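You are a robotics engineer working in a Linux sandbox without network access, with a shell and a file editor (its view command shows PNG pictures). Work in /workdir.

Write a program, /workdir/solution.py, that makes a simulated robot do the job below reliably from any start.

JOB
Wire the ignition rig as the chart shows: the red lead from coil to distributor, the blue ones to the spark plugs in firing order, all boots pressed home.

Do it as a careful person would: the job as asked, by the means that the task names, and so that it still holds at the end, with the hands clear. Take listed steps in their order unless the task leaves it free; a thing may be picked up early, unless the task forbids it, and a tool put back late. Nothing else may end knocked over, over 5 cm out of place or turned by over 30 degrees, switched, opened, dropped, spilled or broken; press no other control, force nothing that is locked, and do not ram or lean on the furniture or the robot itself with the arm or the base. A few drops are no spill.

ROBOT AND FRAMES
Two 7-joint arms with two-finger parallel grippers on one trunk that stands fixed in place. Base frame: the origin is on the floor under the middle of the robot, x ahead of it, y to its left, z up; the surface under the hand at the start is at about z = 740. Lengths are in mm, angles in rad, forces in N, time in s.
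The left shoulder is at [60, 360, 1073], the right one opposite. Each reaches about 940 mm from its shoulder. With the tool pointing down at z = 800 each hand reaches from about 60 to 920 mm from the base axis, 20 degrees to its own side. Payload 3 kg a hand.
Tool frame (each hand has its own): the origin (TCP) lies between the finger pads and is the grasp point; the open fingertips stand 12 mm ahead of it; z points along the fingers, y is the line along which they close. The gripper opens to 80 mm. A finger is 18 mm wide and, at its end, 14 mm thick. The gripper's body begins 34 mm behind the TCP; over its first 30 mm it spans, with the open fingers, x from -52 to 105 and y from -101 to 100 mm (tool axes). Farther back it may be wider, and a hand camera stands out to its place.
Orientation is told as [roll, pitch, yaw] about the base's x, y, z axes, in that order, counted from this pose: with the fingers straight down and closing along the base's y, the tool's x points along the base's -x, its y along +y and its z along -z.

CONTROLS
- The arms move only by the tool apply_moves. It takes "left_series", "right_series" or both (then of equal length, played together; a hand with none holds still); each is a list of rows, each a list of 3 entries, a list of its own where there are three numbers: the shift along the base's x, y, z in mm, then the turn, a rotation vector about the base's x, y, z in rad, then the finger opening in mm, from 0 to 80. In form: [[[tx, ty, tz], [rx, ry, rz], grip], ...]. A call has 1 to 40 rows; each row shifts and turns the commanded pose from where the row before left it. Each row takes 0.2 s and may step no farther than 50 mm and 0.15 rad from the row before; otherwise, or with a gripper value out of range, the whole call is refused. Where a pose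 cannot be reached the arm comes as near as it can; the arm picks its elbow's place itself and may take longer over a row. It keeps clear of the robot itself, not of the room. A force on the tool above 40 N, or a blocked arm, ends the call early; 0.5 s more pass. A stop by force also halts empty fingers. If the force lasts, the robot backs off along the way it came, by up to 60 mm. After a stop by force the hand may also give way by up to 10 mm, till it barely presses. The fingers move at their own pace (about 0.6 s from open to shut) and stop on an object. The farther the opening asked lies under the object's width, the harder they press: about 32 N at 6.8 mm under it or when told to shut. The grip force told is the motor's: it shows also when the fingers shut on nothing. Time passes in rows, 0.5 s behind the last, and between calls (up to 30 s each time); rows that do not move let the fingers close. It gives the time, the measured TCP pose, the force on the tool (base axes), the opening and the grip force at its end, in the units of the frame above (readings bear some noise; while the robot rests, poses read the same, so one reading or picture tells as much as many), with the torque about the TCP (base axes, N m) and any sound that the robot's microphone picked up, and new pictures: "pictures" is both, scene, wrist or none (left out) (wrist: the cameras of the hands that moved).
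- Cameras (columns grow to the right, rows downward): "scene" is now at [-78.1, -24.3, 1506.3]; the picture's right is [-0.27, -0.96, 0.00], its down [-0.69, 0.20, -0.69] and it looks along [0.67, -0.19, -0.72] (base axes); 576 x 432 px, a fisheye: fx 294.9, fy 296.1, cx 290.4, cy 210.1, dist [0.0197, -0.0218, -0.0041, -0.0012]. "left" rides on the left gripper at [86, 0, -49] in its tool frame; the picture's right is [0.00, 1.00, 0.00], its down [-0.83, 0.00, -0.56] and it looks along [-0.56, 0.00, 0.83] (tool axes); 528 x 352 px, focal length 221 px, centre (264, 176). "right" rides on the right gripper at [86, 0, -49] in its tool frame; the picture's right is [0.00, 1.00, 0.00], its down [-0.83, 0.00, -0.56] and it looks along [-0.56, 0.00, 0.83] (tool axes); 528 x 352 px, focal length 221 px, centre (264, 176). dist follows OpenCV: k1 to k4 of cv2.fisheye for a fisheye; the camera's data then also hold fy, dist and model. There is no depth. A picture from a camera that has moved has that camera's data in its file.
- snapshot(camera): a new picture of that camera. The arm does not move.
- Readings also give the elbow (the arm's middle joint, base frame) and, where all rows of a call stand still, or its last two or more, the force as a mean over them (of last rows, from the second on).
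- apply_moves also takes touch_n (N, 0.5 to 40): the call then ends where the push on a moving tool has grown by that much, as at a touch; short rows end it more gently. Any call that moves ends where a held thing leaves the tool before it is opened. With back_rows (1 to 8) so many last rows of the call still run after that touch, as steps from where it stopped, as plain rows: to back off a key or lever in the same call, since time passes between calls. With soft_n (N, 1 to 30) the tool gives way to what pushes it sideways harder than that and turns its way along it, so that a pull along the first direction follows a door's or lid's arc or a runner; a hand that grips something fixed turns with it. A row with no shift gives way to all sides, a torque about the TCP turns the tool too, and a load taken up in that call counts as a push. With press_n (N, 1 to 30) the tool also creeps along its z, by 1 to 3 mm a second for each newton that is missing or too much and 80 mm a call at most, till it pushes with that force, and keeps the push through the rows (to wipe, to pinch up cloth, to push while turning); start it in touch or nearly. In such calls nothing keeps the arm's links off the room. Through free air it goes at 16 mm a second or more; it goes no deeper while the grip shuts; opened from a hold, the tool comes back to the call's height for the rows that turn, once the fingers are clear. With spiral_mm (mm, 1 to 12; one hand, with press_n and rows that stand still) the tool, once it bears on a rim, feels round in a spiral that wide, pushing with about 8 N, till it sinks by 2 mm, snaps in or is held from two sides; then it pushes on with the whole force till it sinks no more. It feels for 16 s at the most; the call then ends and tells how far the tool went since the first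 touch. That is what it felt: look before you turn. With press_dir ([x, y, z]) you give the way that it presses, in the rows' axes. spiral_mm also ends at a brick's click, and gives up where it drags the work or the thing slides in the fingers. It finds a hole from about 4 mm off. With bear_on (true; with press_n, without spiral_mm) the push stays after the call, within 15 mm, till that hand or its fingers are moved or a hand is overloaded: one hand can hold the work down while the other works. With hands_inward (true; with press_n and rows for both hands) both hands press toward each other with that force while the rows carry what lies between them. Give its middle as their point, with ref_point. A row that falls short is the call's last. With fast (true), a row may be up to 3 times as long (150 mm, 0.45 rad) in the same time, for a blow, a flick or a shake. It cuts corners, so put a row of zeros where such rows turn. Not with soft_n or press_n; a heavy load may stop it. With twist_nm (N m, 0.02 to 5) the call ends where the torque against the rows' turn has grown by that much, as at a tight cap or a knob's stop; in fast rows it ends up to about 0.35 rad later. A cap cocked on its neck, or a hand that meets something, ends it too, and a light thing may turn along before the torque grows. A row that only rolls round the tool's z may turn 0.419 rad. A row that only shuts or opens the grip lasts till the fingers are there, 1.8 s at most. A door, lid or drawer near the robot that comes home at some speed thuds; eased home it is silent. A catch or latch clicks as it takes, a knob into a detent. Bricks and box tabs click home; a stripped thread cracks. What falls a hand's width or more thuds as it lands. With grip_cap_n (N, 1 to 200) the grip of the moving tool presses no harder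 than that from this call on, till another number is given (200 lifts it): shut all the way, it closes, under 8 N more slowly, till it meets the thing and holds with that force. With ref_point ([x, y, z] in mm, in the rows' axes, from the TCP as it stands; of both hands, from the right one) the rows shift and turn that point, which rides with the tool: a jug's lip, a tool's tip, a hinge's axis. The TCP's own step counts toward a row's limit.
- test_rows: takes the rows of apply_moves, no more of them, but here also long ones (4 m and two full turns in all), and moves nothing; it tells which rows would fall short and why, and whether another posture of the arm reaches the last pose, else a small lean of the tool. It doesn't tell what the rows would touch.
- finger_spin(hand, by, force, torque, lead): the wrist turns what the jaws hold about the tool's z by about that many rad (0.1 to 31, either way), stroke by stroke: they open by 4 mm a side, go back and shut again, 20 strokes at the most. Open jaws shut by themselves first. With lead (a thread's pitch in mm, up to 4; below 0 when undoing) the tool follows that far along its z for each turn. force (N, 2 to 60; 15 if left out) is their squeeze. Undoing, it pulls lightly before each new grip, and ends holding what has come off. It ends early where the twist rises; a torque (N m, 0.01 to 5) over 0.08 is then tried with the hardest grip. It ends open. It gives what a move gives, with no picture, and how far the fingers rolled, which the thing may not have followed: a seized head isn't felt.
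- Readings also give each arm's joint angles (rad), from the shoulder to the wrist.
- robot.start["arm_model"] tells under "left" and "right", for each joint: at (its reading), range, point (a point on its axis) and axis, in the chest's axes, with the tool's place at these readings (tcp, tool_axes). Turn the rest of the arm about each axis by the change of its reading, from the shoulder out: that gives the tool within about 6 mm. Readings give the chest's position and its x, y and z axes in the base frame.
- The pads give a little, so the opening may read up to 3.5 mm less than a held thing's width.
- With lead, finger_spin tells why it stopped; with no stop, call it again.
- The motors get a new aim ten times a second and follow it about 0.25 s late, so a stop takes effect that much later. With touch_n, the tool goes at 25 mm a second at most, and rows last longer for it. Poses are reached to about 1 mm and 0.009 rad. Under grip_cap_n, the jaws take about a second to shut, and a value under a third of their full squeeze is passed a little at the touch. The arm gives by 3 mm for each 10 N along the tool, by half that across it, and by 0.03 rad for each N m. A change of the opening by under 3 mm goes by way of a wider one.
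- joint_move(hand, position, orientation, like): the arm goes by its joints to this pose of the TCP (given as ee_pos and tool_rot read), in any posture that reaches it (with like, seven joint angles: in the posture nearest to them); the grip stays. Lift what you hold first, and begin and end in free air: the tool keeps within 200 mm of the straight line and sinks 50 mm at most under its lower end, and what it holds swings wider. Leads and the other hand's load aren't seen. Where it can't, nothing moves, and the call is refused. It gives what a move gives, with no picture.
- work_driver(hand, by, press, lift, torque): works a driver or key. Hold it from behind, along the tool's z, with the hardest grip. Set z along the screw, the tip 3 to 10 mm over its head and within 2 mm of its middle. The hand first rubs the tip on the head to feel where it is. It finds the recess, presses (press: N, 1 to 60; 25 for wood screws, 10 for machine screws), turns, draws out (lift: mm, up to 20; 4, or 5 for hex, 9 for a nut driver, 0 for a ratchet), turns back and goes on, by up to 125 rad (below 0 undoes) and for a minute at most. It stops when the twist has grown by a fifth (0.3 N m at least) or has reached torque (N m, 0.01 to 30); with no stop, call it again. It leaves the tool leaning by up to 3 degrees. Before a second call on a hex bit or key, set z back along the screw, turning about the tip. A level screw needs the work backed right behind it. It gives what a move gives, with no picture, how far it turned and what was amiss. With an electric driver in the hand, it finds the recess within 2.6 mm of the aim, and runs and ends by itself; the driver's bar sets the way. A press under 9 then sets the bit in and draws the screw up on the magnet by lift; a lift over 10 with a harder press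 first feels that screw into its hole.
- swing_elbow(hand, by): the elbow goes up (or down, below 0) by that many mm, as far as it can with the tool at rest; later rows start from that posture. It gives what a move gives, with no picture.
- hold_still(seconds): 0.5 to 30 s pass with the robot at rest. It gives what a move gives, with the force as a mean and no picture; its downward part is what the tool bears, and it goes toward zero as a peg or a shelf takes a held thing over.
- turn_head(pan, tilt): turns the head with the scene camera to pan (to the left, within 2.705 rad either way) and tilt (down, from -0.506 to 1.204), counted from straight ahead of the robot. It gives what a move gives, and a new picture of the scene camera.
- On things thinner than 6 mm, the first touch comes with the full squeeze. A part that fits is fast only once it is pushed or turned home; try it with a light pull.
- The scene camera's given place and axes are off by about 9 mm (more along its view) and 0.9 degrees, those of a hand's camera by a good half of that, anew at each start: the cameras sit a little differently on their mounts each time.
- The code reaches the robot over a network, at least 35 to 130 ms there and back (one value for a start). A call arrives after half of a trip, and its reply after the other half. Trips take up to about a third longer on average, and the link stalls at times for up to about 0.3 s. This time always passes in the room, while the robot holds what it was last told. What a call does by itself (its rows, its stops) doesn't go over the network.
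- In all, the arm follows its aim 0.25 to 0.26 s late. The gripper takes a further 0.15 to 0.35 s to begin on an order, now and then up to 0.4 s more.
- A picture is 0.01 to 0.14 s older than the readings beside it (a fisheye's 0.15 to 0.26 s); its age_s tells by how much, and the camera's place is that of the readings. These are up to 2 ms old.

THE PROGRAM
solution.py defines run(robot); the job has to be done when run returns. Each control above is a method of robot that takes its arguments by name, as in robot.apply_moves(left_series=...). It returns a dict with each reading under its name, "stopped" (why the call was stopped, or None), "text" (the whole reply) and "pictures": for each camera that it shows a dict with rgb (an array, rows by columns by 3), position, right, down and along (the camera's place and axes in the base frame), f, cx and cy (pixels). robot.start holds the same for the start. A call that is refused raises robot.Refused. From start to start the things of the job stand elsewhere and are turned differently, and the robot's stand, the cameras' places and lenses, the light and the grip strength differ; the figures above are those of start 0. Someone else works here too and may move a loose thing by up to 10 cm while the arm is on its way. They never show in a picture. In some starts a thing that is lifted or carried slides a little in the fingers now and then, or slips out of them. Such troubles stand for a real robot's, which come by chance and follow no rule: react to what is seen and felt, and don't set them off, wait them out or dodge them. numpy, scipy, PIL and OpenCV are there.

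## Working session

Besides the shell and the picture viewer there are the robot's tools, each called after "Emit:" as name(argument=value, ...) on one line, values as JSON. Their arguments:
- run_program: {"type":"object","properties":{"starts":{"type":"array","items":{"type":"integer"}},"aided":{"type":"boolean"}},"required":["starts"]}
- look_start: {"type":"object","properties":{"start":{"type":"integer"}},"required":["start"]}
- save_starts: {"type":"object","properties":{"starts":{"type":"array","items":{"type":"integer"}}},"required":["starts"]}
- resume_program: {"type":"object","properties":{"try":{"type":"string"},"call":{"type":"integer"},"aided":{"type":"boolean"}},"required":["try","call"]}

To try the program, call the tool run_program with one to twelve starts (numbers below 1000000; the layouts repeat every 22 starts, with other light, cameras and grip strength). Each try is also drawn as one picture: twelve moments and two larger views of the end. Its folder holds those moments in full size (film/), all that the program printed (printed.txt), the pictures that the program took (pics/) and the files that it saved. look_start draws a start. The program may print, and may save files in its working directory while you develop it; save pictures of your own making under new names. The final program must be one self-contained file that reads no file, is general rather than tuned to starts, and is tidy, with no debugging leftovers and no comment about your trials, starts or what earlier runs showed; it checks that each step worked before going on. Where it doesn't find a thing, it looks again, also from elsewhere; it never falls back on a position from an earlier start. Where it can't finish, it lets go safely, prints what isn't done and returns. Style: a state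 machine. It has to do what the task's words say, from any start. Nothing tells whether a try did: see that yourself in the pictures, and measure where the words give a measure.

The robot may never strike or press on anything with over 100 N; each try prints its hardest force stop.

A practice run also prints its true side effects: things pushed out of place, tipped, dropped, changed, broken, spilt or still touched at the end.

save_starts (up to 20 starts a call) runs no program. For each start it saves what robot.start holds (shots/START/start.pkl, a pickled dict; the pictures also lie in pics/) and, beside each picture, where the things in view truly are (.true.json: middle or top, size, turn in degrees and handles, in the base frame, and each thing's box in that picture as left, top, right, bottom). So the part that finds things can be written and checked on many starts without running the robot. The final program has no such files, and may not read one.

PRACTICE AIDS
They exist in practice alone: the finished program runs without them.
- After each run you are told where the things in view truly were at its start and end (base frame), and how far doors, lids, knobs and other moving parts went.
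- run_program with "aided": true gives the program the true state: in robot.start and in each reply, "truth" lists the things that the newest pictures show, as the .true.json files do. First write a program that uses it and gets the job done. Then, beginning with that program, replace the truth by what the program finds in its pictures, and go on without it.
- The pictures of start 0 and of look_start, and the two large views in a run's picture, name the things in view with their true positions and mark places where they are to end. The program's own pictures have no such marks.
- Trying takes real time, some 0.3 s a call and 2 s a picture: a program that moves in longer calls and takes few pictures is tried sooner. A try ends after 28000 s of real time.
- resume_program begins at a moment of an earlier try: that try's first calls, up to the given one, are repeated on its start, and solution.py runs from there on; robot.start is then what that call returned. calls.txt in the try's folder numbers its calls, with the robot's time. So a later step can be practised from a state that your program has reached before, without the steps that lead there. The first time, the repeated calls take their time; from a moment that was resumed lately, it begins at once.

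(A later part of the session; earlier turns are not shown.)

```bash
cd /workdir && cat src/70_job.py; cat dev_hook.py; cat mk.sh
```

```text
# ---------------------------------------------------------------- the state machine

class State(Enum):
    FIND_RIG = auto()
    SURVEY = auto()
    CHOOSE = auto()
    GRASP = auto()
    CARRY = auto()
    SEAT = auto()
    RELEASE = auto()
    RECOVER = auto()
    DONE = auto()


class Job:
    """Looks at the whole table, does the next errand, and so on until the rig is wired."""

    MOST_SETBACKS, MOST_ERRANDS = 25, 45
    # Places over the table, in the rig's frame, from which it is surveyed: the usual ones, then two more sets.
    OUTLOOKS = [{"left": [(-30, 70), (-290, 190), (-40, 330), (-290, 450), (-10, 560), (-200, 670)],
                 "right": [(-250, 30), (-30, -70), (-260, -250)]},
                {"left": [(-170, 20), (-20, 200), (-220, 350), (-130, 520)], "right": [(-150, -130), (-40, -340)]},
                {"left": [(-300, 80), (-150, 230), (-20, 450)], "right": [(-90, 60), (-300, -110), (-170, -380)]}]

    def __init__(self, robot):
        self.link = Link(robot)
        self.arms = {name: Arm(self.link, name) for name in SIDE}
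        self.head = balls(robot.start["pictures"]["scene"]["position"] + 110 * unit(grid(*[(-1, -0.3, 0.3, 1)] * 3)), 0)
        self.rig = self.scene = self.errand = self.held = None
        self.calibrated = self.puzzled = False
        self.seated, self.leads = set(), []
        self.ajar = {}  # the boots that sit on their posts without being home
        self.free_ends = {}  # for each post with a half-wired lead, where the other boot was last seen
        self.tried, self.misses, self.furthest = Counter(), [], (-1, 0)
        self.setbacks = self.errands = 0

    def run(self):
        state = State.FIND_RIG
        while state is not State.DONE and self.setbacks < self.MOST_SETBACKS + 3:
            try:
                state = getattr(self, state.name.lower())()
            except Setback as setback:
                print("%s: %s" % (state.name.lower(), setback))
                self.setbacks += 1
                state = State.RECOVER
        undone = ["%s to the %s tower" % pair for pair in WIRING.items() if not (self.seated - set(self.ajar)).issuperset(pair)]
        print("Not done: " + "; ".join(undone) if undone else "All five leads are wired and pressed home.")

    # -- helpers

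    def obstacles(self, arm, carried=None):
        parts = [self.head] + [other.balls() for other in self.arms.values() if arm and other is not arm]
        if self.rig is None:
            return Obstacles(parts, Rig.WALL)
        soft = [lead.balls() for lead in self.leads if carried not in (lead.boot, lead.far_boot)]
        return Obstacles(parts + [self.rig.balls], self.rig.frame.p[1] + Rig.WALL, soft)

    def tour(self, hand, sights):
        """One hand's views for those of the sights (eye, target, roll) that it can get to."""
        arm, views = self.arms[hand], []
        obstacles = self.obstacles(arm)
        for eye, target, roll in sights:
            try:
                views.append(arm.look(np.array(eye, float), np.array(target, float), obstacles, roll))
            except Setback as setback:
                print("view left out: %s" % setback)
        arm.swing_to(arm.rest, obstacles)
        return views

    def doubt(self, boot, far_boot):
        """How badly it fits with what has been done and seen so far that two boots belong to one lead."""
        if far_boot.post:
            return -100 if boot.post == PARTNER[far_boot.post] else 100 if boot.post else 10
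        if boot.post in self.free_ends:
            slid = (far_boot.middle - self.free_ends[boot.post]) @ self.rig.frame.R
            return 20 * np.tanh((norm(np.minimum(slid, 2.5 * slid)) / 120) ** 2) - 15  # a lead springs one way only
        return 100 if boot is far_boot else 0

    def make_out_leads(self, guess):
        """The leads in the newest survey; with `guess`, also those of which one boot is hidden."""
        scene, rig, leads = self.scene, self.rig, []
        self.ajar = {boot.post: boot for boot in map(scene.ajar, rig.posts.values()) if boot}
        seated = [rig.posts[name].seated() for name in sorted(self.seated - set(self.ajar))] + list(self.ajar.values())
        found = scene.loose_boots(rig, seated)
        for colour, count in (("red", 1), ("blue", 4)):
            mine = [boot for boot in seated if (boot.post in ("coil", "centre")) == (colour == "red")]
            boots = [boot for boot, cable in found if cable == colour]
            boots = [boot for boot in mine if len(boots + mine) <= 2 * count or scene.cable_at(boot)[1] > 0.25] + boots
            near = [boot for boot in boots if (boot.mould is ORANGE if colour == "blue" else boot.post != "centre")]
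            far = [boot for boot in boots if boot.mould is BLACK and boot.post != "coil"]
            pairs = sorted(scene.pair_up(colour, near, far, rig.floor, self.doubt), key=lambda pair: pair[1])
            sure = [lead for lead, cost in pairs[:count] if cost < (45 if guess else 22)]
            for boot in boots if guess else ():
                ends = [end for lead in sure for end in (lead.boot, lead.far_boot)]
                lone = all(norm(boot.middle - end.middle) > (1 if end.seen else 40) for end in ends)
                if lone and len(sure) < count and boot.post not in Rig.TOWERS:
                    sure.append(scene.follow(colour, boot, rig.floor, sure))
            leads += sure
        return leads

    def options(self):
        """The errands that would get on with the job, in groups, each group with a cost of its own."""
        errands = Errands(self.rig, self.leads, self.obstacles(None), self.misses)
        groups = [(-30, errands.anew(end)) for lead in self.leads for end in (lead, lead.reversed()) if end.boot.post in self.ajar]
        name = next((name for name in ("coil", "centre", "plug 2", "plug 4", "plug 3", "plug 1", *WIRING.values())
                     if name not in self.seated), None)
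        if name in WIRING:
            groups += self.options_for_loose_leads(errands, name)
        for lead in self.leads:
            x, y, z = self.rig.frame.local(lead.far_boot.middle)
            if lead.far_boot.post and not lead.boot.post:
                groups.append((0, errands.back_to_plug(lead)))
            elif lead.boot.post and not lead.far_boot.post and (lead.far_boot.seen or z < 80):
                if WIRING[lead.boot.post] == name:
                    groups += [(0, errands.to_tower(lead.reversed(), name)), (13, errands.to_free_spot(lead.reversed()))]
                elif name in Rig.PLUGS and x > -190 and y > 90:  # it has sprung back in front of the plugs
                    groups.append((-5, errands.to_free_spot(lead.reversed())))
        return groups

    def options_for_loose_leads(self, errands, name):
        """Clears the ground in front of the plugs, but for one lead that can be taken first, and then plugs a lead in."""
        loose = [lead.reversed() if lead.colour == "red" and lead.curl > 0 else lead for lead in self.leads if not lead.posts]
        blue = sorted((lead for lead in loose if lead.colour == "blue"), key=lambda lead: lead.boot.middle[1])
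        intrusion = {lead: max(errands.intrusion(lead.balls()[:, :3]), 0) for lead in blue}
        in_the_way = [lead for lead in blue if intrusion[lead]]
        self.note_progress(len(in_the_way))
        first = [lead for lead in in_the_way if lead.tidy and self.rig.frame.local(lead.boot.middle)[1] > 130
                 and errands.crowding(Hold.on_boot(lead, BOOT_GRIPS[0])) < 3][:1]
        hindrance = min(sum(intrusion[lead] for lead in blue if lead not in first) / 2, 30)
        to_clear = in_the_way if hindrance else []
        groups = [(0.5 * rank + 1.5 * lead.tidy, lead, errands.to_side(lead)) for rank, lead in enumerate(to_clear)]
        groups += [(4, lead, errands.to_side(lead, "make room"))
                   for lead in blue if to_clear and not intrusion[lead] and errands.sprawls(lead)]
        if len(to_clear) == 1 and to_clear[0].curl > 0 and not to_clear[0].crossed:
            groups.append((0, to_clear[0], errands.turn_over(to_clear[0])))
        ready = [lead for lead in loose if lead not in blue] if name == "coil" else first or blue
        for rank, lead in enumerate(ready):
            cost = 0.5 * rank + hindrance
            groups.append((cost + 6, lead, errands.to_side(lead)))
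            if lead.curl < 0:
                groups.append((cost + 15 * lead.crossed, lead, errands.to_plug(lead, name)))
            elif not lead.crossed:
                groups.append((cost + 2, lead, errands.turn_over(lead)))
        burden = {lead: {other: lies_on(other.balls(), lead.balls()) for other in loose if other is not lead} for lead in loose}
        groups += [(5, other, errands.to_side(other)) for lead in to_clear + ready
                   for other, sure in burden[lead].items() if sure > 0.4 and other not in to_clear]
        return [(cost + 7 * max(burden[lead].values(), default=0), group) for cost, lead, group in groups]

    def note_progress(self, in_the_way):
        """Kinds of errand that were tried cost more, until the job has got further than ever."""
        if (len(self.seated), -in_the_way) > self.furthest:
            self.furthest = len(self.seated), -in_the_way
            self.tried.clear()

    def reach_in(self, arm, hold, obstacles):
        """Brings the open fingers round a lead. Where one rests on a cable beside a boot, they edge the boot aside."""
        pose = hold.pose
        arm.place(pose.shifted(hold.side * 20))
        arm.shift(pose.p - arm.pose.p, 8, touch_n=10)
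        short = (arm.pose.p - pose.p) @ hold.side
        if norm(arm.pose.p - pose.p) > 8:
            raise Setback("a finger has come down on something")

        def room(aside):
            gap = min(things.hand_gap(pose.shifted(aside), width)
                      for things in (obstacles, obstacles.soft or obstacles) for width in (0, hold.opening))
            return min(gap, 3) - norm(aside) / 10

        if short > 1.5 and not hold.back and not hold.lead.boot.post:
            aside = max(np.outer(range(-24, 25, 3), pose.R[:, 1]), key=room)
            arm.shift(1.15 * aside + UP, 5, touch_n=10)
            arm.shift(pose.p + aside - arm.pose.p, 4, touch_n=10)

    def press_home(self, arm, post, goal):
        """Whether the boot snaps on. Feeling for the post may end with the boot part of the way on; then it is pushed."""
        push = {"press_n": 22, "press_dir": post.axis.tolist()}
        heard = str(arm.shift([0, 0, 0], 5, spiral_mm=5, **push).get("heard"))
        went = arm.pose.p - goal.p
        if "snap" not in heard and norm(across(went, post.axis)) < 6 and 4 < went @ post.axis < post.mould.depth + 3:
            heard = str(arm.shift([0, 0, 0], 8, **push).get("heard"))
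            arm.shift(-3 * post.axis)
        return "snap" in heard

    def check_grip(self, arm):
        hold = self.errand.hold
        size = 2 * (CABLE_RADIUS if hold.back else hold.lead.boot.mould.radius)
        if not size - 2.5 < arm.width < size + 2.5:
            raise Setback("the fingers stand %.1f mm apart, not %.0f" % (arm.width, size))

    def let_go(self, arm):
        """Opens a hand and draws it out from under the leads that may lie over it."""
        pose, shut = arm.pose, arm.opening == 0
        if shut:
            arm.grip(max(arm.width + 7, 21))
            arm.shift(-25 * pose.R[:, 2], 3)
        away = 35 * UP - 95 * across(pose.R[:, 2], UP)
        if self.rig and norm(pose.p - self.rig.posts["centre"].tip) < 90:
            away += 0.7 * (10 - self.rig.frame.local(pose.p)[0]) * self.rig.ahead
        elif shut:
            arm.grip(45)  # a bent lead may jam between half-open fingers
        arm.withdraw(away, self.obstacles(arm))

    def slip_out(self, arm):
        """Lets go of a boot whose lead has wound round the far finger: narrow fingers leave the loop without a tug."""
        back = -arm.pose.R[:, 2]
        arm.grip(arm.width + 7)
        arm.shift(35 * back, 4)
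        arm.grip(10)
        arm.shift(80 * back - 35 * self.rig.ahead, 9)

    # -- states

    def find_rig(self):
        self.rig = None
        for arm in sorted(self.arms.values(), key=lambda arm: -arm.side * arm.pose.p[1]):
            arm.swing_to(arm.rest, self.obstacles(arm))
        y = (-110, 60, -280)[self.setbacks % 3]
        views = [view for hand, side in SIDE.items() for view in self.tour(
            hand, [((560, y + side * aside, TABLE + 430), (660, y, TABLE + 50), 0) for aside in (170, 30)])]
        place, clear = Scene(views).distributor()
        if clear < 0.4:
            raise Setback("the distributor is not in sight")
        self.rig = Rig(Pose(place, np.eye(3)))
        self.arms["right"].rest[0] = Arm.REST[0] - 0.55 * ramp(-place[1], 40, 210)  # room for the left arm
        sights = [((-10, 10, 290), (0, 0), 1.6), ((-70, 30, 290), (-60, 40), 1.2), ((0, 80, 290), (0, 0), 0.6),
                  ((-20, 20, 290), (-70, 10), 0), ((-50, 40, 300), (0, 0), -0.9), ((-90, 40, 470), (0, -30), 0),
                  ((-40, 130, 450), (-80, -20), 0.9)]
        for hand, side in SIDE.items():
            views += self.tour(hand, [(place + np.multiply(eye, (1, side, 1)), place + (x, side * y, Rig.TOWER_HEIGHT), roll)
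                                      for eye, (x, y), roll in sights])
        for arm in self.arms.values():
            arm.camera.balance(views, place + grid(range(-330, -60, 10), range(-400, 500, 10), [0]))
        corners = place + grid((-40, 40), (-40, 40), [Rig.TOWER_HEIGHT])
        frame, misfit = calibrate([view for view in views if sample(view.unhidden, view.pixels(corners)).all()],
                                  self.rig.frame)
        if misfit > 0.8:
            raise Setback("the towers do not show clearly")
        self.rig, self.calibrated = Rig(frame), True
        return State.SURVEY

    def survey(self):
        """Finds the leads. Where one is missing or ajar, or the last survey led nowhere, it also looks from elsewhere."""
        views, world = [], self.rig.frame.world
        for outlooks in self.OUTLOOKS:
            first = outlooks is self.OUTLOOKS[0]
            for hand, places in outlooks.items():
                near_only = not views and self.seated.issuperset(Rig.PLUGS)
                sights = [([x, y, 420], [0.3 * x - 105, y - 90 * SIDE[hand], 0]) for x, y in places if y < 400 or not near_only]
                if "centre" in self.seated and first:
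                    sights.insert(0, ([0, 200 * SIDE[hand], 300], [-20, 0, 120]))
                views += self.tour(hand, [(world(eye), world(target), 0) for eye, target in sights])
            self.scene = Scene(views)
            leads = self.make_out_leads(guess=not first)
            if len(leads) == 5 and not (first and (self.puzzled or self.ajar)):
                self.seated = set().union(*(lead.posts for lead in leads))
                break
        self.leads, self.puzzled = leads, False
        self.free_ends.update({lead.boot.post: lead.far_boot.middle for lead in leads if lead.boot.post and lead.far_boot.seen})
        return State.DONE if len(self.seated) == len(self.rig.posts) and not self.ajar else State.CHOOSE

    def choose(self):
        """Finds the cheapest errand that an arm can do. A group is worked out, and an errand planned, in its turn."""
        if self.errands >= self.MOST_ERRANDS:
            return State.DONE
        obstacles = {hand: self.obstacles(arm) for hand, arm in self.arms.items()}
        count, planned = itertools.count(), Counter()
        queue = sorted((cost, next(count), group) for cost, group in self.options())
        while queue:
            cost, _, entry = heapq.heappop(queue)
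            if not isinstance(entry, Errand):
                for errand in entry:
                    heapq.heappush(queue, (cost + errand.cost + 2.5 * self.tried[errand.kind], next(count), errand))
            elif entry.routes:
                self.errand = entry
                self.tried[entry.kind] += 1
                self.errands += 1
                return State.GRASP
            elif planned[entry.kind, entry.hand, id(entry.hold)] < 4:
                planned[entry.kind, entry.hand, id(entry.hold)] += 1
                arm = self.arms[entry.hand]
                entry.routes = arm.plan(entry.approach() + entry.legs, entry.hold.opening, obstacles[arm.name], from_here=False)
                if entry.routes:
                    cramped = 6 * max(0.3 - arm.joints.leeway(np.vstack(entry.routes)).min(), 0)
                    heapq.heappush(queue, (cost + cramped, next(count), entry))
        self.puzzled = True
        raise Setback("no hand can take the next lead; %d leads are in sight" % len(self.leads))

    def grasp(self):
        arm, hold = self.arms[self.errand.hand], self.errand.hold
        lead, views = hold.lead, []
        obstacles = self.obstacles(arm, lead.boot)
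        self.misses.append(hold.pose.p)
        arm.grip(hold.opening)
        arm.swing_to(self.errand.routes[0][0], obstacles)
        for route in self.errand.routes[:2]:
            arm.follow(route, obstacles)
            views.append(arm.picture())
        pose, boot, self.held = hold.pose, lead.boot, None
        if hold.back:
            self.puzzled = Scene(views[1:]).support(lead.colour, lead.path[norm(lead.path - pose.p) < 30]).mean() < 0.5
        elif not boot.post:
            boot, _ = Scene(self.scene.views + views * 2).fit(lead.boot, 2.0)
            self.puzzled = Scene(views[1:]).contrast(boot.mould, boot.mouth[None], boot.axis[None])[0] < 0.25
            pose = Hold.on_boot(replace(lead, boot=boot), hold.grip).pose
        if self.puzzled:
            raise Setback("the lead is no longer where it was")
        self.reach_in(arm, replace(hold, pose=pose), obstacles)
        arm.grip(0)
        self.check_grip(arm)
        self.misses.pop()
        self.free_ends.pop(lead.far_boot.post, None)
        if not hold.back:
            pose = arm.pose
            self.held = Boot(boot.mould, pose.local(boot.mouth) * [1, 0, 1], unit(boot.axis @ pose.R * [1, 0, 1]))
        return State.SEAT if boot.post else State.CARRY

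    def carry(self):
        arm, hold, (way, *laying) = self.arms[self.errand.hand], self.errand.hold, self.errand.routes[2:]
        obstacles = self.obstacles(arm, hold.lead.boot)
        if arm.shift(UP * 40 + 0.4 * hold.swerve, 4, touch_n=5 + max(arm.reading("force")[2], 0))["stopped"]:
            self.check_grip(arm)
            self.misses += [hold.pose.p] * 2
            raise Snag("the lead does not come up freely")
        arm.follow(way, obstacles, stride=700 if laying else 110 if self.errand.post else 50)
        self.check_grip(arm)
        if laying:
            self.link.call("hold_still", seconds=3.0)  # the hanging lead stops swinging
            arm.follow(laying[0], obstacles, stride=75)
            self.check_grip(arm)
        return State.SEAT if self.errand.post else State.RELEASE

    def seat(self):
        """Presses the boot on till it snaps. The cable may have tilted it in the fingers, so several tilts are tried."""
        arm, post = self.arms[self.errand.hand], self.errand.post
        pinch, planned = self.held.behind_mouth(post.mould.hold), self.errand.legs[-1][-1].R
        for tilt in (0.05, 0.17, 0.32, -0.1) if post.name in Rig.TOWERS else (0, -0.1, 0.15):
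            tilted = turn([0, tilt * self.errand.hold.grip.facing, 0])
            mouth, R = pinch + tilted @ (self.held.mouth - pinch), planned @ tilted.T
            if self.obstacles(arm).hand_gap(Pose(post.seated().mouth - R @ mouth, R), arm.width) < 2:
                R = planned
            goal = Pose(post.tip - R @ mouth, R)
            arm.place(goal.shifted(-3 * post.axis))
            if self.press_home(arm, post, goal):
                self.seated.add(post.name)
                self.note_progress(0)
                return State.RELEASE
            arm.shift(((goal.p - arm.pose.p) @ post.axis - 10) * post.axis, 5)
            self.check_grip(arm)
        raise Setback("the boot does not go home on the %s" % post.name)

    def release(self):
        arm = self.arms[self.errand.hand]
        self.free_ends.update(self.errand.parking)
        if self.errand.post is self.rig.posts["far left"]:
            self.slip_out(arm)
        self.let_go(arm)
        self.errand = None
        return State.SURVEY

    def recover(self):
        """Takes what a hand still holds back the way it came, lays it down and clears the hands."""
        errand, self.errand = self.errand, None
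        if errand:
            arm, hold = self.arms[errand.hand], errand.hold
            if arm.opening == 0 and arm.width > 3 and arm.pose.p[2] > hold.pose.p[2] + 15:
                if norm(arm.pose.p - hold.pose.p) > 60:
                    arm.retrace(np.vstack(errand.routes[2:]), self.obstacles(arm, hold.lead.boot))
                arm.place(hold.pose.shifted(UP * 8))
                self.free_ends.update({post: hold.lead.boot.middle for post in hold.lead.posts - {hold.lead.boot.post}})
        for arm in self.arms.values():
            self.let_go(arm)
        if self.setbacks >= self.MOST_SETBACKS:
            return State.DONE
        return State.SURVEY if self.calibrated else State.FIND_RIG


def run(robot):
    Job(robot).run()


# ---- practice instrumentation
import pickle,time
np.set_printoptions(precision=1,suppress=True,linewidth=200)
def run(robot):
    global print
    lines=[];say=print;print=lambda *a:lines.append(' '.join(map(str,a)))
    Job.MOST_SETBACKS,Job.MOST_ERRANDS=LIMITS
    if RESUME:
        for k_,v_ in pickle.loads(RESUME)['start'].items(): robot.start[k_]=v_
    J=Job(robot);out=[];ev=[];tag=['find_rig'];T=[None];n=[0];t0=time.time()
    rel=lambda p:(np.array(p)-J.rig.frame.p).round().astype(int).tolist()
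    def true_near(p,col):
        c=[t for t in T[0] or [] if col in t['name'] and 'boot' in t['name']]
        return min(c,key=lambda t:norm(np.array(t['centre'])-p)) if c else None
    call=Link.call
    def call2(self,control,**k):
        n[0]+=1
        try: r=call(self,control,**k)
        except Setback:
            if 'like' in k: print('     #%d refused'%n[0],J.arms[k['hand']].q.round(2).tolist(),np.round(k['like'],2).tolist(),np.round(k['position']))
            raise
        if 'press_n' in k and 'snap' not in str(r.get('heard')): print('     #%d spiral'%n[0],[l for l in r['text'].split('\n') if 'went' in l or 'stopped' in l])
        if control=='snapshot': T[0]=r.get('truth')
        if r.get('heard') not in (None,'','snap') or r.get('stopped') and 'press_n' not in k: print('     #%d %s heard=%s stopped=%s'%(n[0],control,r.get('heard'),str(r.get('stopped'))[:70] if 'press_n' not in k else ''))
        for h in SIDE:
            if control!='snapshot' and norm(np.array(r[h+'_force']))>5: print('     #%d force'%n[0],h,r[h+'_force'],rel(r[h+'_ee_pos']) if J.rig else '')
        return r
    Link.call=call2
    pic=Arm.picture
    def pic2(self):
        v=pic(self);out.append((tag[0],self.name,v.tool.p,v.tool.R,v.width,cv2.imencode('.png',v.rgb)[1],T[0]));return v
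    Arm.picture=pic2
    def inhand(label):
        e=J.errand;a=J.arms[e.hand];tag[0]='%s%d'%(label,J.errands);a.picture()
        if J.held:
            ev.append((label,len(out)-1,J.held.mould.colour,J.held.mouth,J.held.axis))
            t=true_near(a.pose.p,J.held.mould.colour)
            if t and (norm(a.pose.local(t['centre'])-J.held.middle)>3 or abs(t['tilt']-np.degrees(np.arccos(abs(a.pose.R@J.held.axis)[2])))>9): print('    %s w %.1f true-held %s tilt %d vs %.0f'%(label,a.width,a.pose.local(t['centre'])-J.held.middle,t['tilt'],np.degrees(np.arccos(abs(a.pose.R@J.held.axis)[2]))))
    def wrap(name):
        f=getattr(Job,name)
        def g(self):
            tag[0]='%s%d'%(name,self.errands);c=time.process_time();k=len(out)
            if name=='survey': ev.append(('state',n[0],set(self.seated),{},self.errands))
            at=n[0];r=f(self);c=time.process_time()-c
            if name=='find_rig': print('rig',self.rig.frame.p,np.degrees(rotvec(self.rig.frame.R)[2]).round(2))
            if name=='survey':
                print('  S%d #%d t%.0f views %d cpu %.0f'%(self.errands,at,self.link.readings['time_s'],len(out)-k,c),' | '.join(l.colour[0]+' '+'-'.join(b.post or '?'*(not b.seen)+'%d,%d,%d@%.0f'%(*rel(b.middle),np.degrees(np.arctan2(b.axis[1],b.axis[0]))) for b in (l.boot,l.far_boot))+('' if l.posts else 'X'*int(l.crossed))+'RL'[int(l.curl>0)] for l in self.leads if len(l.posts)<2))
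                ev.append(('leads',self.errands,[(l.colour,l.path,[(b.mould.colour,b.mouth,b.axis,b.post) for b in(l.boot,l.far_boot)]) for l in self.leads]))
                TT=[t for o in out[k:] for t in o[6] or [] if 'boot' in t['name']]
                off={n_:min(norm(np.array(t['centre'])-self.rig.posts[n_].seated().middle) for t in TT) for n_ in self.seated} if TT else {}
                if any(v>2 for v in off.values()): print('    OFF',{a:round(float(v),1) for a,v in off.items() if v>2})
                if self.ajar: print('    AJAR',{a:np.round(self.scene.shortfall(self.rig.posts[a]),2).tolist() for a in self.ajar})
                if STOP(self): return State.DONE
            if name=='choose' and r is State.GRASP:
                e=self.errand;print('E%d %s %s %s grip %.2f back %d cost %.1f from %s to %s cpu %.0f'%(self.errands,e.kind,e.post.name if e.post else '',e.hand,e.hold.grip.lean*e.hold.grip.facing,e.hold.back,e.cost,rel(e.hold.pose.p),rel(e.legs[-1][-1].p),c))
            if name=='grasp' and T[0]: inhand('gripped')
            if name=='carry' and T[0]: inhand('carried')
            return r
        setattr(Job,name,g)
    for s in State:
        if s is not State.DONE: wrap(s.name.lower())
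    try:
        if RESUME:
            R=pickle.loads(RESUME);J.rig=Rig(Pose(*R['frame']));J.calibrated=True;_,n[0],J.seated,J.last_seen,J.errands=R['state']
            for h,a in J.arms.items(): a.camera.mount=Pose(*R['cams'][h][:2]);a.camera.white=R['cams'][h][2];a.opening=50.
            Job.find_rig=lambda self:State.SURVEY
            J.free_ends=R['free'];J.arms['right'].rest[0]=Arm.REST[0]-0.55*ramp(-J.rig.frame.p[1],40,210)
            PRE(J)
        J.run()
    finally:
        print('sim %.0f real %.0f cpu %.0f setbacks %d errands %d'%(J.link.readings['time_s'],time.time()-t0,time.process_time(),J.setbacks,J.errands))
        open('log.txt','w').write('\n'.join(lines)+'\n');say('\n'.join(l[:100] for l in lines[-2:]))
        if J.rig: pickle.dump(dict(views=out,ev=ev,frame=(J.rig.frame.p,J.rig.frame.R),start=dict(robot.start),cams={h:(a.camera.mount.p,a.camera.mount.R,a.camera.white) for h,a in J.arms.items()}),open('log.pkl','wb'))
RESUME=None
PRE=lambda J:None
LIMITS=8,23
STOP=lambda J:False
cat src/*.py dev_hook.py > solution.py; [ -n "$1" ] && echo "$1" >> solution.py; python3 -m py_compile solution.py
```

```bash
cd /workdir && cp -r src src_055 && sh mk.sh "LIMITS=25,45" && tail -5 solution.py
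```

```text
RESUME=None
PRE=lambda J:None
LIMITS=8,23
STOP=lambda J:False
LIMITS=25,45
```

Emit:
run_program(starts=[132,133,134,135,136,137,138,139,140,141,142,143])

```text
start 132: the program ran to its end; ended at 1532 s after 998 calls; force stops 0; side effects: none; picture: runs/055_start132/film.png
truly, at the start (base frame, mm): blue ignition lead middle [499.0, 115.0, 744.0]; black tower boot middle [635.0, 128.0, 749.0], turned -71.0 degrees; orange plug boot middle [608.0, 188.0, 748.0], turned -71.0 degrees; blue ignition lead middle [431.0, 33.0, 747.0]; black tower boot middle [559.0, 16.0, 755.0], turned 72.0 degrees; orange plug boot middle [554.0, 37.0, 750.0], turned 103.0 degrees; blue ignition lead middle [429.0, -164.0, 746.0]; black tower boot middle [564.0, -164.0, 749.0], turned -77.0 degrees; orange plug boot middle [547.0, -114.0, 748.0], turned -81.0 degrees; blue ignition lead middle [424.0, -233.0, 746.0]; black tower boot middle [543.0, -297.0, 749.0], turned -106.0 degrees; orange plug boot middle [546.0, -263.0, 749.0], turned -118.0 degrees; red ignition lead middle [544.0, -403.0, 744.0]; black tower boot middle [649.0, -486.0, 749.0], turned -114.0 degrees; black tower boot middle [676.0, -426.0, 749.0], turned -114.0 degrees; wiring chart middle [853.0, -12.0, 873.0], turned -88.0 degrees
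truly, at the end (base frame, mm): blue ignition lead middle [585.0, -113.0, 854.0]; black tower boot middle [679.0, -187.0, 860.0], turned 8.0 degrees; orange plug boot middle [610.0, -27.0, 785.0], turned -90.0 degrees; blue ignition lead middle [543.0, -88.0, 846.0]; black tower boot middle [634.0, -187.0, 861.0], turned -7.0 degrees; orange plug boot middle [610.0, 65.0, 785.0], turned -88.0 degrees; blue ignition lead middle [558.0, -162.0, 865.0]; black tower boot middle [679.0, -232.0, 860.0], turned 161.0 degrees; orange plug boot middle [610.0, -73.0, 785.0], turned -90.0 degrees; blue ignition lead middle [543.0, -108.0, 860.0]; black tower boot middle [634.0, -232.0, 860.0], turned 174.0 degrees; orange plug boot middle [610.0, 19.0, 785.0], turned -90.0 degrees; red ignition lead middle [549.0, -242.0, 859.0]; black tower boot middle [657.0, -210.0, 860.0], turned 174.0 degrees; black tower boot middle [617.0, -330.0, 785.0], turned -91.0 degrees
All five leads are wired and pressed home.
sim 1532 real 2284 cpu 114 setbacks 0 errands 17

start 133: the program ran to its end; ended at 1550 s after 989 calls; force stops 0; side effects: none; picture: runs/055_start133/film.png
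truly, at the start (base frame, mm): blue ignition lead middle [289.0, 136.0, 744.0]; black tower boot middle [424.0, 158.0, 749.0], turned -67.0 degrees; orange plug boot middle [392.0, 216.0, 748.0], turned -67.0 degrees; blue ignition lead middle [308.0, -26.0, 746.0]; black tower boot middle [447.0, -34.0, 749.0], turned -78.0 degrees; orange plug boot middle [418.0, 50.0, 750.0], turned -71.0 degrees; blue ignition lead middle [423.0, 37.0, 744.0]; black tower boot middle [540.0, -34.0, 749.0], turned -108.0 degrees; orange plug boot middle [553.0, 31.0, 748.0], turned -108.0 degrees; blue ignition lead middle [398.0, -218.0, 746.0]; black tower boot middle [530.0, -187.0, 749.0], turned -64.0 degrees; orange plug boot middle [499.0, -136.0, 748.0], turned -65.0 degrees; red ignition lead middle [436.0, -283.0, 747.0]; black tower boot middle [533.0, -376.0, 749.0], turned -122.0 degrees; black tower boot middle [557.0, -329.0, 750.0], turned -124.0 degrees; wiring chart middle [794.0, 55.0, 873.0], turned -97.0 degrees
truly, at the end (base frame, mm): blue ignition lead middle [537.0, -18.0, 848.0]; black tower boot middle [630.0, -87.0, 860.0], turned 12.0 degrees; orange plug boot middle [560.0, 73.0, 785.0], turned -90.0 degrees; blue ignition lead middle [495.0, 10.0, 842.0]; black tower boot middle [584.0, -87.0, 860.0], turned -1.0 degrees; orange plug boot middle [560.0, 164.0, 785.0], turned -88.0 degrees; blue ignition lead middle [508.0, -65.0, 861.0]; black tower boot middle [629.0, -132.0, 860.0], turned 160.0 degrees; orange plug boot middle [560.0, 27.0, 785.0], turned -90.0 degrees; blue ignition lead middle [493.0, -9.0, 858.0]; black tower boot middle [584.0, -132.0, 860.0], turned 180.0 degrees; orange plug boot middle [560.0, 119.0, 785.0], turned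 -90.0 degrees; red ignition lead middle [496.0, -148.0, 860.0]; black tower boot middle [607.0, -110.0, 860.0], turned -178.0 degrees; black tower boot middle [567.0, -230.0, 785.0], turned -90.0 degrees
All five leads are wired and pressed home.
sim 1550 real 2578 cpu 139 setbacks 0 errands 17

start 134: the program ran to its end; ended at 1344 s after 892 calls; force stops 0; side effects: none; picture: runs/055_start134/film.png
truly, at the start (base frame, mm): blue ignition lead middle [332.0, 336.0, 744.0]; black tower boot middle [419.0, 231.0, 749.0], turned -127.0 degrees; orange plug boot middle [453.0, 288.0, 748.0], turned -127.0 degrees; blue ignition lead middle [391.0, 133.0, 744.0]; black tower boot middle [524.0, 101.0, 749.0], turned -90.0 degrees; orange plug boot middle [517.0, 167.0, 748.0], turned -90.0 degrees; blue ignition lead middle [327.0, 11.0, 744.0]; black tower boot middle [459.0, -22.0, 749.0], turned -90.0 degrees; orange plug boot middle [453.0, 44.0, 748.0], turned -90.0 degrees; blue ignition lead middle [386.0, -114.0, 744.0]; black tower boot middle [518.0, -149.0, 749.0], turned -91.0 degrees; orange plug boot middle [513.0, -83.0, 748.0], turned -91.0 degrees; red ignition lead middle [446.0, -316.0, 744.0]; black tower boot middle [580.0, -308.0, 749.0], turned -72.0 degrees; black tower boot middle [560.0, -245.0, 749.0], turned -72.0 degrees; wiring chart middle [800.0, 78.0, 873.0], turned -87.0 degrees
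truly, at the end (base frame, mm): blue ignition lead middle [508.0, -15.0, 858.0]; black tower boot middle [629.0, -82.0, 860.0], turned 159.0 degrees; orange plug boot middle [560.0, 77.0, 785.0], turned -90.0 degrees; blue ignition lead middle [492.0, 41.0, 858.0]; black tower boot middle [584.0, -82.0, 860.0], turned -180.0 degrees; orange plug boot middle [560.0, 169.0, 785.0], turned -89.0 degrees; blue ignition lead middle [537.0, 33.0, 851.0]; black tower boot middle [629.0, -37.0, 860.0], turned 10.0 degrees; orange plug boot middle [560.0, 123.0, 785.0], turned -90.0 degrees; blue ignition lead middle [492.0, 60.0, 843.0]; black tower boot middle [583.0, -37.0, 861.0], turned -8.0 degrees; orange plug boot middle [560.0, 214.0, 785.0], turned -88.0 degrees; red ignition lead middle [500.0, -95.0, 859.0]; black tower boot middle [607.0, -60.0, 860.0], turned -180.0 degrees; black tower boot middle [567.0, -180.0, 785.0], turned -91.0 degrees
All five leads are wired and pressed home.
sim 1344 real 2044 cpu 119 setbacks 1 errands 15

start 135: the program ran to its end; ended at 1435 s after 909 calls; force stops 0; side effects: none; picture: runs/055_start135/film.png
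truly, at the start (base frame, mm): blue ignition lead middle [358.0, 255.0, 744.0]; black tower boot middle [494.0, 255.0, 749.0], turned -76.0 degrees; orange plug boot middle [472.0, 318.0, 748.0], turned -76.0 degrees; blue ignition lead middle [457.0, 203.0, 744.0]; black tower boot middle [585.0, 194.0, 749.0], turned -92.0 degrees; orange plug boot middle [581.0, 260.0, 748.0], turned -91.0 degrees; blue ignition lead middle [458.0, 94.0, 744.0]; black tower boot middle [590.0, 60.0, 749.0], turned -91.0 degrees; orange plug boot middle [585.0, 126.0, 748.0], turned -91.0 degrees; blue ignition lead middle [493.0, -54.0, 744.0]; black tower boot middle [628.0, -75.0, 749.0], turned -85.0 degrees; orange plug boot middle [615.0, -10.0, 748.0], turned -85.0 degrees; red ignition lead middle [421.0, -226.0, 744.0]; black tower boot middle [550.0, -189.0, 749.0], turned -60.0 degrees; black tower boot middle [516.0, -132.0, 749.0], turned -60.0 degrees; wiring chart middle [868.0, 186.0, 873.0], turned -92.0 degrees
truly, at the end (base frame, mm): blue ignition lead middle [607.0, 37.0, 860.0]; black tower boot middle [729.0, -31.0, 861.0], turned 160.0 degrees; orange plug boot middle [660.0, 127.0, 785.0], turned -90.0 degrees; blue ignition lead middle [591.0, 85.0, 858.0]; black tower boot middle [684.0, -32.0, 860.0], turned 179.0 degrees; orange plug boot middle [660.0, 219.0, 785.0], turned -90.0 degrees; blue ignition lead middle [636.0, 88.0, 856.0]; black tower boot middle [729.0, 14.0, 860.0], turned 14.0 degrees; orange plug boot middle [660.0, 173.0, 785.0], turned -90.0 degrees; blue ignition lead middle [596.0, 113.0, 851.0]; black tower boot middle [685.0, 13.0, 860.0], turned -1.0 degrees; orange plug boot middle [660.0, 264.0, 785.0], turned -88.0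 degrees; red ignition lead middle [599.0, -42.0, 858.0]; black tower boot middle [707.0, -10.0, 860.0], turned 179.0 degrees; black tower boot middle [667.0, -129.0, 785.0], turned -91.0 degrees
All five leads are wired and pressed home.
sim 1435 real 2143 cpu 107 setbacks 2 errands 16

start 136: the program ran to its end; ended at 1278 s after 808 calls; force stops 0; side effects: none; picture: runs/055_start136/film.png
truly, at the start (base frame, mm): blue ignition lead middle [660.0, 331.0, 744.0]; black tower boot middle [758.0, 236.0, 749.0], turned -121.0 degrees; orange plug boot middle [786.0, 296.0, 748.0], turned -121.0 degrees; blue ignition lead middle [450.0, 117.0, 744.0]; black tower boot middle [563.0, 40.0, 749.0], turned -111.0 degrees; orange plug boot middle [580.0, 104.0, 748.0], turned -111.0 degrees; blue ignition lead middle [522.0, -42.0, 744.0]; black tower boot middle [659.0, -52.0, 749.0], turned -81.0 degrees; orange plug boot middle [641.0, 12.0, 748.0], turned -81.0 degrees; blue ignition lead middle [505.0, -174.0, 744.0]; black tower boot middle [640.0, -196.0, 749.0], turned -86.0 degrees; orange plug boot middle [628.0, -131.0, 748.0], turned -86.0 degrees; red ignition lead middle [541.0, -375.0, 744.0]; black tower boot middle [673.0, -350.0, 749.0], turned -65.0 degrees; black tower boot middle [645.0, -290.0, 749.0], turned -65.0 degrees; ear defenders middle [950.0, 430.0, 781.0], turned -65.0 degrees
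truly, at the end (base frame, mm): blue ignition lead middle [682.0, -13.0, 854.0]; black tower boot middle [779.0, -86.0, 860.0], turned 24.0 degrees; orange plug boot middle [710.0, 73.0, 785.0], turned -90.0 degrees; blue ignition lead middle [643.0, -8.0, 862.0]; black tower boot middle [734.0, -132.0, 860.0], turned 174.0 degrees; orange plug boot middle [710.0, 119.0, 785.0], turned -90.0 degrees; blue ignition lead middle [658.0, -63.0, 863.0]; black tower boot middle [779.0, -132.0, 860.0], turned 163.0 degrees; orange plug boot middle [710.0, 27.0, 785.0], turned -90.0 degrees; blue ignition lead middle [643.0, 11.0, 848.0]; black tower boot middle [734.0, -87.0, 860.0], turned -8.0 degrees; orange plug boot middle [710.0, 165.0, 785.0], turned -88.0 degrees; red ignition lead middle [647.0, -142.0, 858.0]; black tower boot middle [756.0, -110.0, 861.0], turned 180.0 degrees; black tower boot middle [717.0, -230.0, 785.0], turned -91.0 degrees
All five leads are wired and pressed home.
sim 1278 real 1960 cpu 89 setbacks 0 errands 13

start 137: the program ran to its end; ended at 1506 s after 1016 calls; force stops 0; side effects: none; picture: runs/055_start137/film.png
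truly, at the start (base frame, mm): blue ignition lead middle [504.0, 181.0, 746.0]; black tower boot middle [636.0, 169.0, 749.0], turned -83.0 degrees; orange plug boot middle [630.0, 203.0, 748.0], turned -93.0 degrees; blue ignition lead middle [531.0, 119.0, 747.0]; black tower boot middle [607.0, 8.0, 749.0], turned -134.0 degrees; orange plug boot middle [629.0, 40.0, 749.0], turned -142.0 degrees; blue ignition lead middle [438.0, -89.0, 744.0]; black tower boot middle [571.0, -122.0, 749.0], turned -91.0 degrees; orange plug boot middle [565.0, -56.0, 748.0], turned -91.0 degrees; blue ignition lead middle [451.0, -245.0, 744.0]; black tower boot middle [587.0, -251.0, 749.0], turned -79.0 degrees; orange plug boot middle [568.0, -188.0, 748.0], turned -79.0 degrees; red ignition lead middle [501.0, -395.0, 744.0]; black tower boot middle [631.0, -363.0, 749.0], turned -62.0 degrees; black tower boot middle [600.0, -304.0, 749.0], turned -62.0 degrees; wiring chart middle [904.0, -59.0, 873.0], turned -90.0 degrees
truly, at the end (base frame, mm): blue ignition lead middle [608.0, -112.0, 865.0]; black tower boot middle [729.0, -182.0, 860.0], turned 160.0 degrees; orange plug boot middle [660.0, -23.0, 785.0], turned -90.0 degrees; blue ignition lead middle [593.0, -57.0, 860.0]; black tower boot middle [685.0, -182.0, 860.0], turned 175.0 degrees; orange plug boot middle [660.0, 69.0, 785.0], turned -90.0 degrees; blue ignition lead middle [637.0, -67.0, 851.0]; black tower boot middle [729.0, -137.0, 860.0], turned 0.0 degrees; orange plug boot middle [660.0, 23.0, 785.0], turned -90.0 degrees; blue ignition lead middle [594.0, -39.0, 845.0]; black tower boot middle [684.0, -137.0, 860.0], turned -5.0 degrees; orange plug boot middle [660.0, 114.0, 785.0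], turned -88.0 degrees; red ignition lead middle [599.0, -189.0, 857.0]; black tower boot middle [707.0, -160.0, 860.0], turned 179.0 degrees; black tower boot middle [667.0, -280.0, 785.0], turned -91.0 degrees
All five leads are wired and pressed home.
sim 1506 real 2185 cpu 116 setbacks 0 errands 17

start 138: the program ran to its end; ended at 1525 s after 998 calls; force stops 0; side effects: none; picture: runs/055_start138/film.png
truly, at the start (base frame, mm): blue ignition lead middle [382.0, 252.0, 744.0]; black tower boot middle [516.0, 281.0, 749.0], turned -64.0 degrees; orange plug boot middle [480.0, 338.0, 748.0], turned -64.0 degrees; blue ignition lead middle [337.0, 132.0, 744.0]; black tower boot middle [472.0, 108.0, 749.0], turned -86.0 degrees; orange plug boot middle [461.0, 173.0, 748.0], turned -86.0 degrees; blue ignition lead middle [345.0, 37.0, 744.0]; black tower boot middle [468.0, -21.0, 749.0], turned -102.0 degrees; orange plug boot middle [475.0, 45.0, 748.0], turned -102.0 degrees; blue ignition lead middle [413.0, -191.0, 750.0]; black tower boot middle [534.0, -124.0, 751.0], turned -49.0 degrees; orange plug boot middle [476.0, -76.0, 748.0], turned -44.0 degrees; red ignition lead middle [441.0, -206.0, 746.0]; black tower boot middle [532.0, -306.0, 749.0], turned -124.0 degrees; black tower boot middle [571.0, -243.0, 749.0], turned -120.0 degrees; wiring chart middle [784.0, 52.0, 873.0], turned -86.0 degrees
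truly, at the end (base frame, mm): blue ignition lead middle [539.0, 31.0, 851.0]; black tower boot middle [630.0, -37.0, 860.0], turned 5.0 degrees; orange plug boot middle [560.0, 123.0, 785.0], turned -90.0 degrees; blue ignition lead middle [494.0, 60.0, 845.0]; black tower boot middle [584.0, -37.0, 860.0], turned -6.0 degrees; orange plug boot middle [560.0, 215.0, 785.0], turned -88.0 degrees; blue ignition lead middle [508.0, -13.0, 865.0]; black tower boot middle [629.0, -82.0, 860.0], turned 163.0 degrees; orange plug boot middle [560.0, 77.0, 785.0], turned -90.0 degrees; blue ignition lead middle [493.0, 42.0, 861.0]; black tower boot middle [584.0, -82.0, 860.0], turned 176.0 degrees; orange plug boot middle [560.0, 169.0, 785.0], turned -90.0 degrees; red ignition lead middle [498.0, -92.0, 859.0]; black tower boot middle [607.0, -60.0, 860.0], turned 176.0 degrees; black tower boot middle [567.0, -180.0, 785.0], turned -90.0 degrees
All five leads are wired and pressed home.
sim 1525 real 2358 cpu 151 setbacks 0 errands 17

start 139: the program ran to its end; ended at 1436 s after 961 calls; force stops 0; side effects: none; picture: runs/055_start139/film.png
truly, at the start (base frame, mm): blue ignition lead middle [450.0, 146.0, 744.0]; black tower boot middle [584.0, 120.0, 749.0], turned -87.0 degrees; orange plug boot middle [574.0, 186.0, 748.0], turned -87.0 degrees; blue ignition lead middle [382.0, -38.0, 745.0]; black tower boot middle [490.0, -133.0, 756.0], turned -117.0 degrees; orange plug boot middle [520.0, -14.0, 748.0], turned -97.0 degrees; blue ignition lead middle [533.0, -83.0, 744.0]; black tower boot middle [668.0, -67.0, 749.0], turned -71.0 degrees; orange plug boot middle [644.0, -17.0, 748.0], turned -73.0 degrees; blue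 ignition lead middle [481.0, -247.0, 744.0]; black tower boot middle [615.0, -220.0, 749.0], turned -67.0 degrees; orange plug boot middle [582.0, -168.0, 748.0], turned -67.0 degrees; red ignition lead middle [477.0, -375.0, 746.0]; black tower boot middle [595.0, -415.0, 750.0], turned 64.0 degrees; black tower boot middle [605.0, -380.0, 749.0], turned 95.0 degrees; wiring chart middle [909.0, -76.0, 873.0], turned -90.0 degrees
truly, at the end (base frame, mm): blue ignition lead middle [606.0, -114.0, 866.0]; black tower boot middle [729.0, -182.0, 860.0], turned 176.0 degrees; orange plug boot middle [660.0, -23.0, 785.0], turned -90.0 degrees; blue ignition lead middle [634.0, -59.0, 857.0]; black tower boot middle [729.0, -137.0, 860.0], turned 17.0 degrees; orange plug boot middle [660.0, 23.0, 785.0], turned -90.0 degrees; blue ignition lead middle [594.0, -58.0, 864.0]; black tower boot middle [684.0, -183.0, 860.0], turned 177.0 degrees; orange plug boot middle [660.0, 69.0, 785.0], turned -90.0 degrees; blue ignition lead middle [593.0, -37.0, 850.0]; black tower boot middle [684.0, -137.0, 860.0], turned -2.0 degrees; orange plug boot middle [660.0, 114.0, 785.0], turned -88.0 degrees; red ignition lead middle [598.0, -198.0, 863.0]; black tower boot middle [666.0, -280.0, 785.0], turned 88.0 degrees; black tower boot middle [706.0, -160.0, 860.0], turned 0.0 degrees
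All five leads are wired and pressed home.
sim 1436 real 2071 cpu 112 setbacks 0 errands 16

start 140: the program ran to its end; ended at 1388 s after 917 calls; force stops 0; side effects: none; picture: runs/055_start140/film.png
truly, at the start (base frame, mm): blue ignition lead middle [608.0, 83.0, 744.0]; black tower boot middle [738.0, 126.0, 749.0], turned -58.0 degrees; orange plug boot middle [697.0, 178.0, 748.0], turned -58.0 degrees; blue ignition lead middle [420.0, -117.0, 744.0]; black tower boot middle [557.0, -143.0, 749.0], turned -87.0 degrees; orange plug boot middle [539.0, -54.0, 753.0], turned -76.0 degrees; blue ignition lead middle [520.0, -63.0, 746.0]; black tower boot middle [634.0, -136.0, 749.0], turned -110.0 degrees; orange plug boot middle [649.0, -81.0, 748.0], turned -111.0 degrees; blue ignition lead middle [529.0, -206.0, 744.0]; black tower boot middle [650.0, -269.0, 749.0], turned -104.0 degrees; orange plug boot middle [659.0, -204.0, 748.0], turned -104.0 degrees; red ignition lead middle [630.0, -393.0, 744.0]; black tower boot middle [728.0, -484.0, 749.0], turned -119.0 degrees; black tower boot middle [759.0, -426.0, 749.0], turned -119.0 degrees
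truly, at the end (base frame, mm): blue ignition lead middle [646.0, -96.0, 841.0]; black tower boot middle [734.0, -187.0, 860.0], turned -6.0 degrees; orange plug boot middle [710.0, 64.0, 785.0], turned -88.0 degrees; blue ignition lead middle [642.0, -109.0, 857.0]; black tower boot middle [734.0, -232.0, 860.0], turned 173.0 degrees; orange plug boot middle [710.0, 19.0, 785.0], turned -90.0 degrees; blue ignition lead middle [657.0, -149.0, 864.0]; black tower boot middle [779.0, -232.0, 860.0], turned 165.0 degrees; orange plug boot middle [710.0, -73.0, 785.0], turned -91.0 degrees; blue ignition lead middle [684.0, -117.0, 850.0]; black tower boot middle [779.0, -186.0, 861.0], turned 24.0 degrees; orange plug boot middle [710.0, -27.0, 785.0], turned -90.0 degrees; red ignition lead middle [650.0, -239.0, 856.0]; black tower boot middle [756.0, -210.0, 861.0], turned 172.0 degrees; black tower boot middle [716.0, -329.0, 785.0], turned -93.0 degrees
All five leads are wired and pressed home.
sim 1388 real 2021 cpu 117 setbacks 0 errands 15

start 141: the program ran to its end; ended at 1533 s after 989 calls; force stops 0; side effects: none; picture: runs/055_start141/film.png
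truly, at the start (base frame, mm): blue ignition lead middle [453.0, 279.0, 744.0]; black tower boot middle [573.0, 214.0, 749.0], turned -105.0 degrees; orange plug boot middle [583.0, 279.0, 748.0], turned -105.0 degrees; blue ignition lead middle [417.0, 107.0, 746.0]; black tower boot middle [553.0, 103.0, 749.0], turned -80.0 degrees; orange plug boot middle [534.0, 162.0, 748.0], turned -78.0 degrees; blue ignition lead middle [400.0, 65.0, 751.0]; black tower boot middle [445.0, -54.0, 750.0], turned 12.0 degrees; orange plug boot middle [476.0, -33.0, 749.0], turned 45.0 degrees; blue ignition lead middle [427.0, -123.0, 744.0]; black tower boot middle [559.0, -158.0, 749.0], turned -91.0 degrees; orange plug boot middle [553.0, -92.0, 748.0], turned -91.0 degrees; red ignition lead middle [481.0, -284.0, 744.0]; black tower boot middle [614.0, -284.0, 749.0], turned -76.0 degrees; black tower boot middle [598.0, -220.0, 749.0], turned -76.0 degrees; car battery middle [860.0, -450.0, 835.0], turned -96.0 degrees
truly, at the end (base frame, mm): blue ignition lead middle [557.0, -13.0, 866.0]; black tower boot middle [679.0, -82.0, 860.0], turned 165.0 degrees; orange plug boot middle [610.0, 77.0, 785.0], turned -90.0 degrees; blue ignition lead middle [542.0, 42.0, 859.0]; black tower boot middle [634.0, -82.0, 860.0], turned 174.0 degrees; orange plug boot middle [610.0, 169.0, 785.0], turned -90.0 degrees; blue ignition lead middle [543.0, 61.0, 845.0]; black tower boot middle [634.0, -37.0, 861.0], turned -2.0 degrees; orange plug boot middle [610.0, 215.0, 785.0], turned -88.0 degrees; blue ignition lead middle [586.0, 34.0, 852.0]; black tower boot middle [679.0, -37.0, 860.0], turned 12.0 degrees; orange plug boot middle [610.0, 123.0, 785.0], turned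 -90.0 degrees; red ignition lead middle [549.0, -91.0, 859.0]; black tower boot middle [657.0, -60.0, 860.0], turned 178.0 degrees; black tower boot middle [617.0, -180.0, 785.0], turned -90.0 degrees
All five leads are wired and pressed home.
sim 1533 real 2484 cpu 129 setbacks 0 errands 17

start 142: the program ran to its end; ended at 1381 s after 871 calls; force stops 0; side effects: none; picture: runs/055_start142/film.png
truly, at the start (base frame, mm): blue ignition lead middle [396.0, 222.0, 744.0]; black tower boot middle [528.0, 184.0, 749.0], turned -92.0 degrees; orange plug boot middle [523.0, 251.0, 748.0], turned -92.0 degrees; blue ignition lead middle [335.0, 59.0, 744.0]; black tower boot middle [471.0, 70.0, 749.0], turned -72.0 degrees; orange plug boot middle [444.0, 130.0, 748.0], turned -72.0 degrees; blue ignition lead middle [342.0, -40.0, 744.0]; black tower boot middle [474.0, -75.0, 749.0], turned -92.0 degrees; orange plug boot middle [469.0, -9.0, 748.0], turned -92.0 degrees; blue ignition lead middle [394.0, -139.0, 744.0]; black tower boot middle [517.0, -185.0, 749.0], turned -96.0 degrees; orange plug boot middle [525.0, -138.0, 748.0], turned -101.0 degrees; red ignition lead middle [382.0, -306.0, 746.0]; black tower boot middle [501.0, -333.0, 750.0], turned 67.0 degrees; black tower boot middle [511.0, -306.0, 749.0], turned 98.0 degrees; wiring chart middle [782.0, 8.0, 873.0], turned -88.0 degrees
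truly, at the end (base frame, mm): blue ignition lead middle [507.0, -67.0, 860.0]; black tower boot middle [629.0, -132.0, 860.0], turned 169.0 degrees; orange plug boot middle [560.0, 27.0, 785.0], turned -90.0 degrees; blue ignition lead middle [543.0, -31.0, 845.0]; black tower boot middle [630.0, -88.0, 860.0], turned 3.0 degrees; orange plug boot middle [560.0, 73.0, 785.0], turned -90.0 degrees; blue ignition lead middle [497.0, 8.0, 841.0]; black tower boot middle [584.0, -87.0, 861.0], turned 8.0 degrees; orange plug boot middle [560.0, 164.0, 785.0], turned -88.0 degrees; blue ignition lead middle [492.0, -10.0, 858.0]; black tower boot middle [584.0, -132.0, 860.0], turned 179.0 degrees; orange plug boot middle [560.0, 119.0, 785.0], turned -90.0 degrees; red ignition lead middle [500.0, -148.0, 863.0]; black tower boot middle [567.0, -230.0, 785.0], turned 89.0 degrees; black tower boot middle [607.0, -110.0, 860.0], turned -5.0 degrees
All five leads are wired and pressed home.
sim 1381 real 2125 cpu 121 setbacks 0 errands 15

start 143: the program ran to its end; ended at 3347 s after 2159 calls; force stops 0; side effects: none; picture: runs/055_start143/film.png
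truly, at the start (base frame, mm): blue ignition lead middle [353.0, 309.0, 744.0]; black tower boot middle [489.0, 292.0, 749.0], turned -84.0 degrees; orange plug boot middle [474.0, 357.0, 748.0], turned -84.0 degrees; blue ignition lead middle [478.0, 129.0, 747.0]; black tower boot middle [622.0, 94.0, 750.0], turned -90.0 degrees; orange plug boot middle [582.0, 223.0, 748.0], turned -66.0 degrees; blue ignition lead middle [405.0, 66.0, 747.0]; black tower boot middle [535.0, 25.0, 749.0], turned -96.0 degrees; orange plug boot middle [532.0, 74.0, 748.0], turned -98.0 degrees; blue ignition lead middle [443.0, -79.0, 744.0]; black tower boot middle [579.0, -93.0, 749.0], turned -82.0 degrees; orange plug boot middle [564.0, -29.0, 748.0], turned -82.0 degrees; red ignition lead middle [500.0, -234.0, 744.0]; black tower boot middle [628.0, -199.0, 749.0], turned -60.0 degrees; black tower boot middle [596.0, -141.0, 749.0], turned -60.0 degrees
truly, at the end (base frame, mm): blue ignition lead middle [430.0, 86.0, 755.0]; black tower boot middle [392.0, -95.0, 749.0], turned -180.0 degrees; orange plug boot middle [610.0, 127.0, 785.0], turned -90.0 degrees; blue ignition lead middle [594.0, 99.0, 830.0]; orange plug boot middle [610.0, 219.0, 784.0], turned -90.0 degrees; blue ignition lead middle [451.0, 153.0, 777.0]; black tower boot middle [460.0, 159.0, 763.0], turned -39.0 degrees; orange plug boot middle [609.0, 173.0, 785.0], turned -90.0 degrees; blue ignition lead middle [545.0, 111.0, 831.0]; black tower boot middle [634.0, 13.0, 861.0], turned -8.0 degrees; orange plug boot middle [610.0, 264.0, 785.0], turned -87.0 degrees; red ignition lead middle [553.0, -34.0, 849.0]; black tower boot middle [617.0, -129.0, 785.0], turned -92.0 degrees
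Not done: plug 3 to the far left tower; plug 4 to the far right tower; plug 2 to the near right towe
sim 3347 real 5811 cpu 354 setbacks 25 errands 32
```

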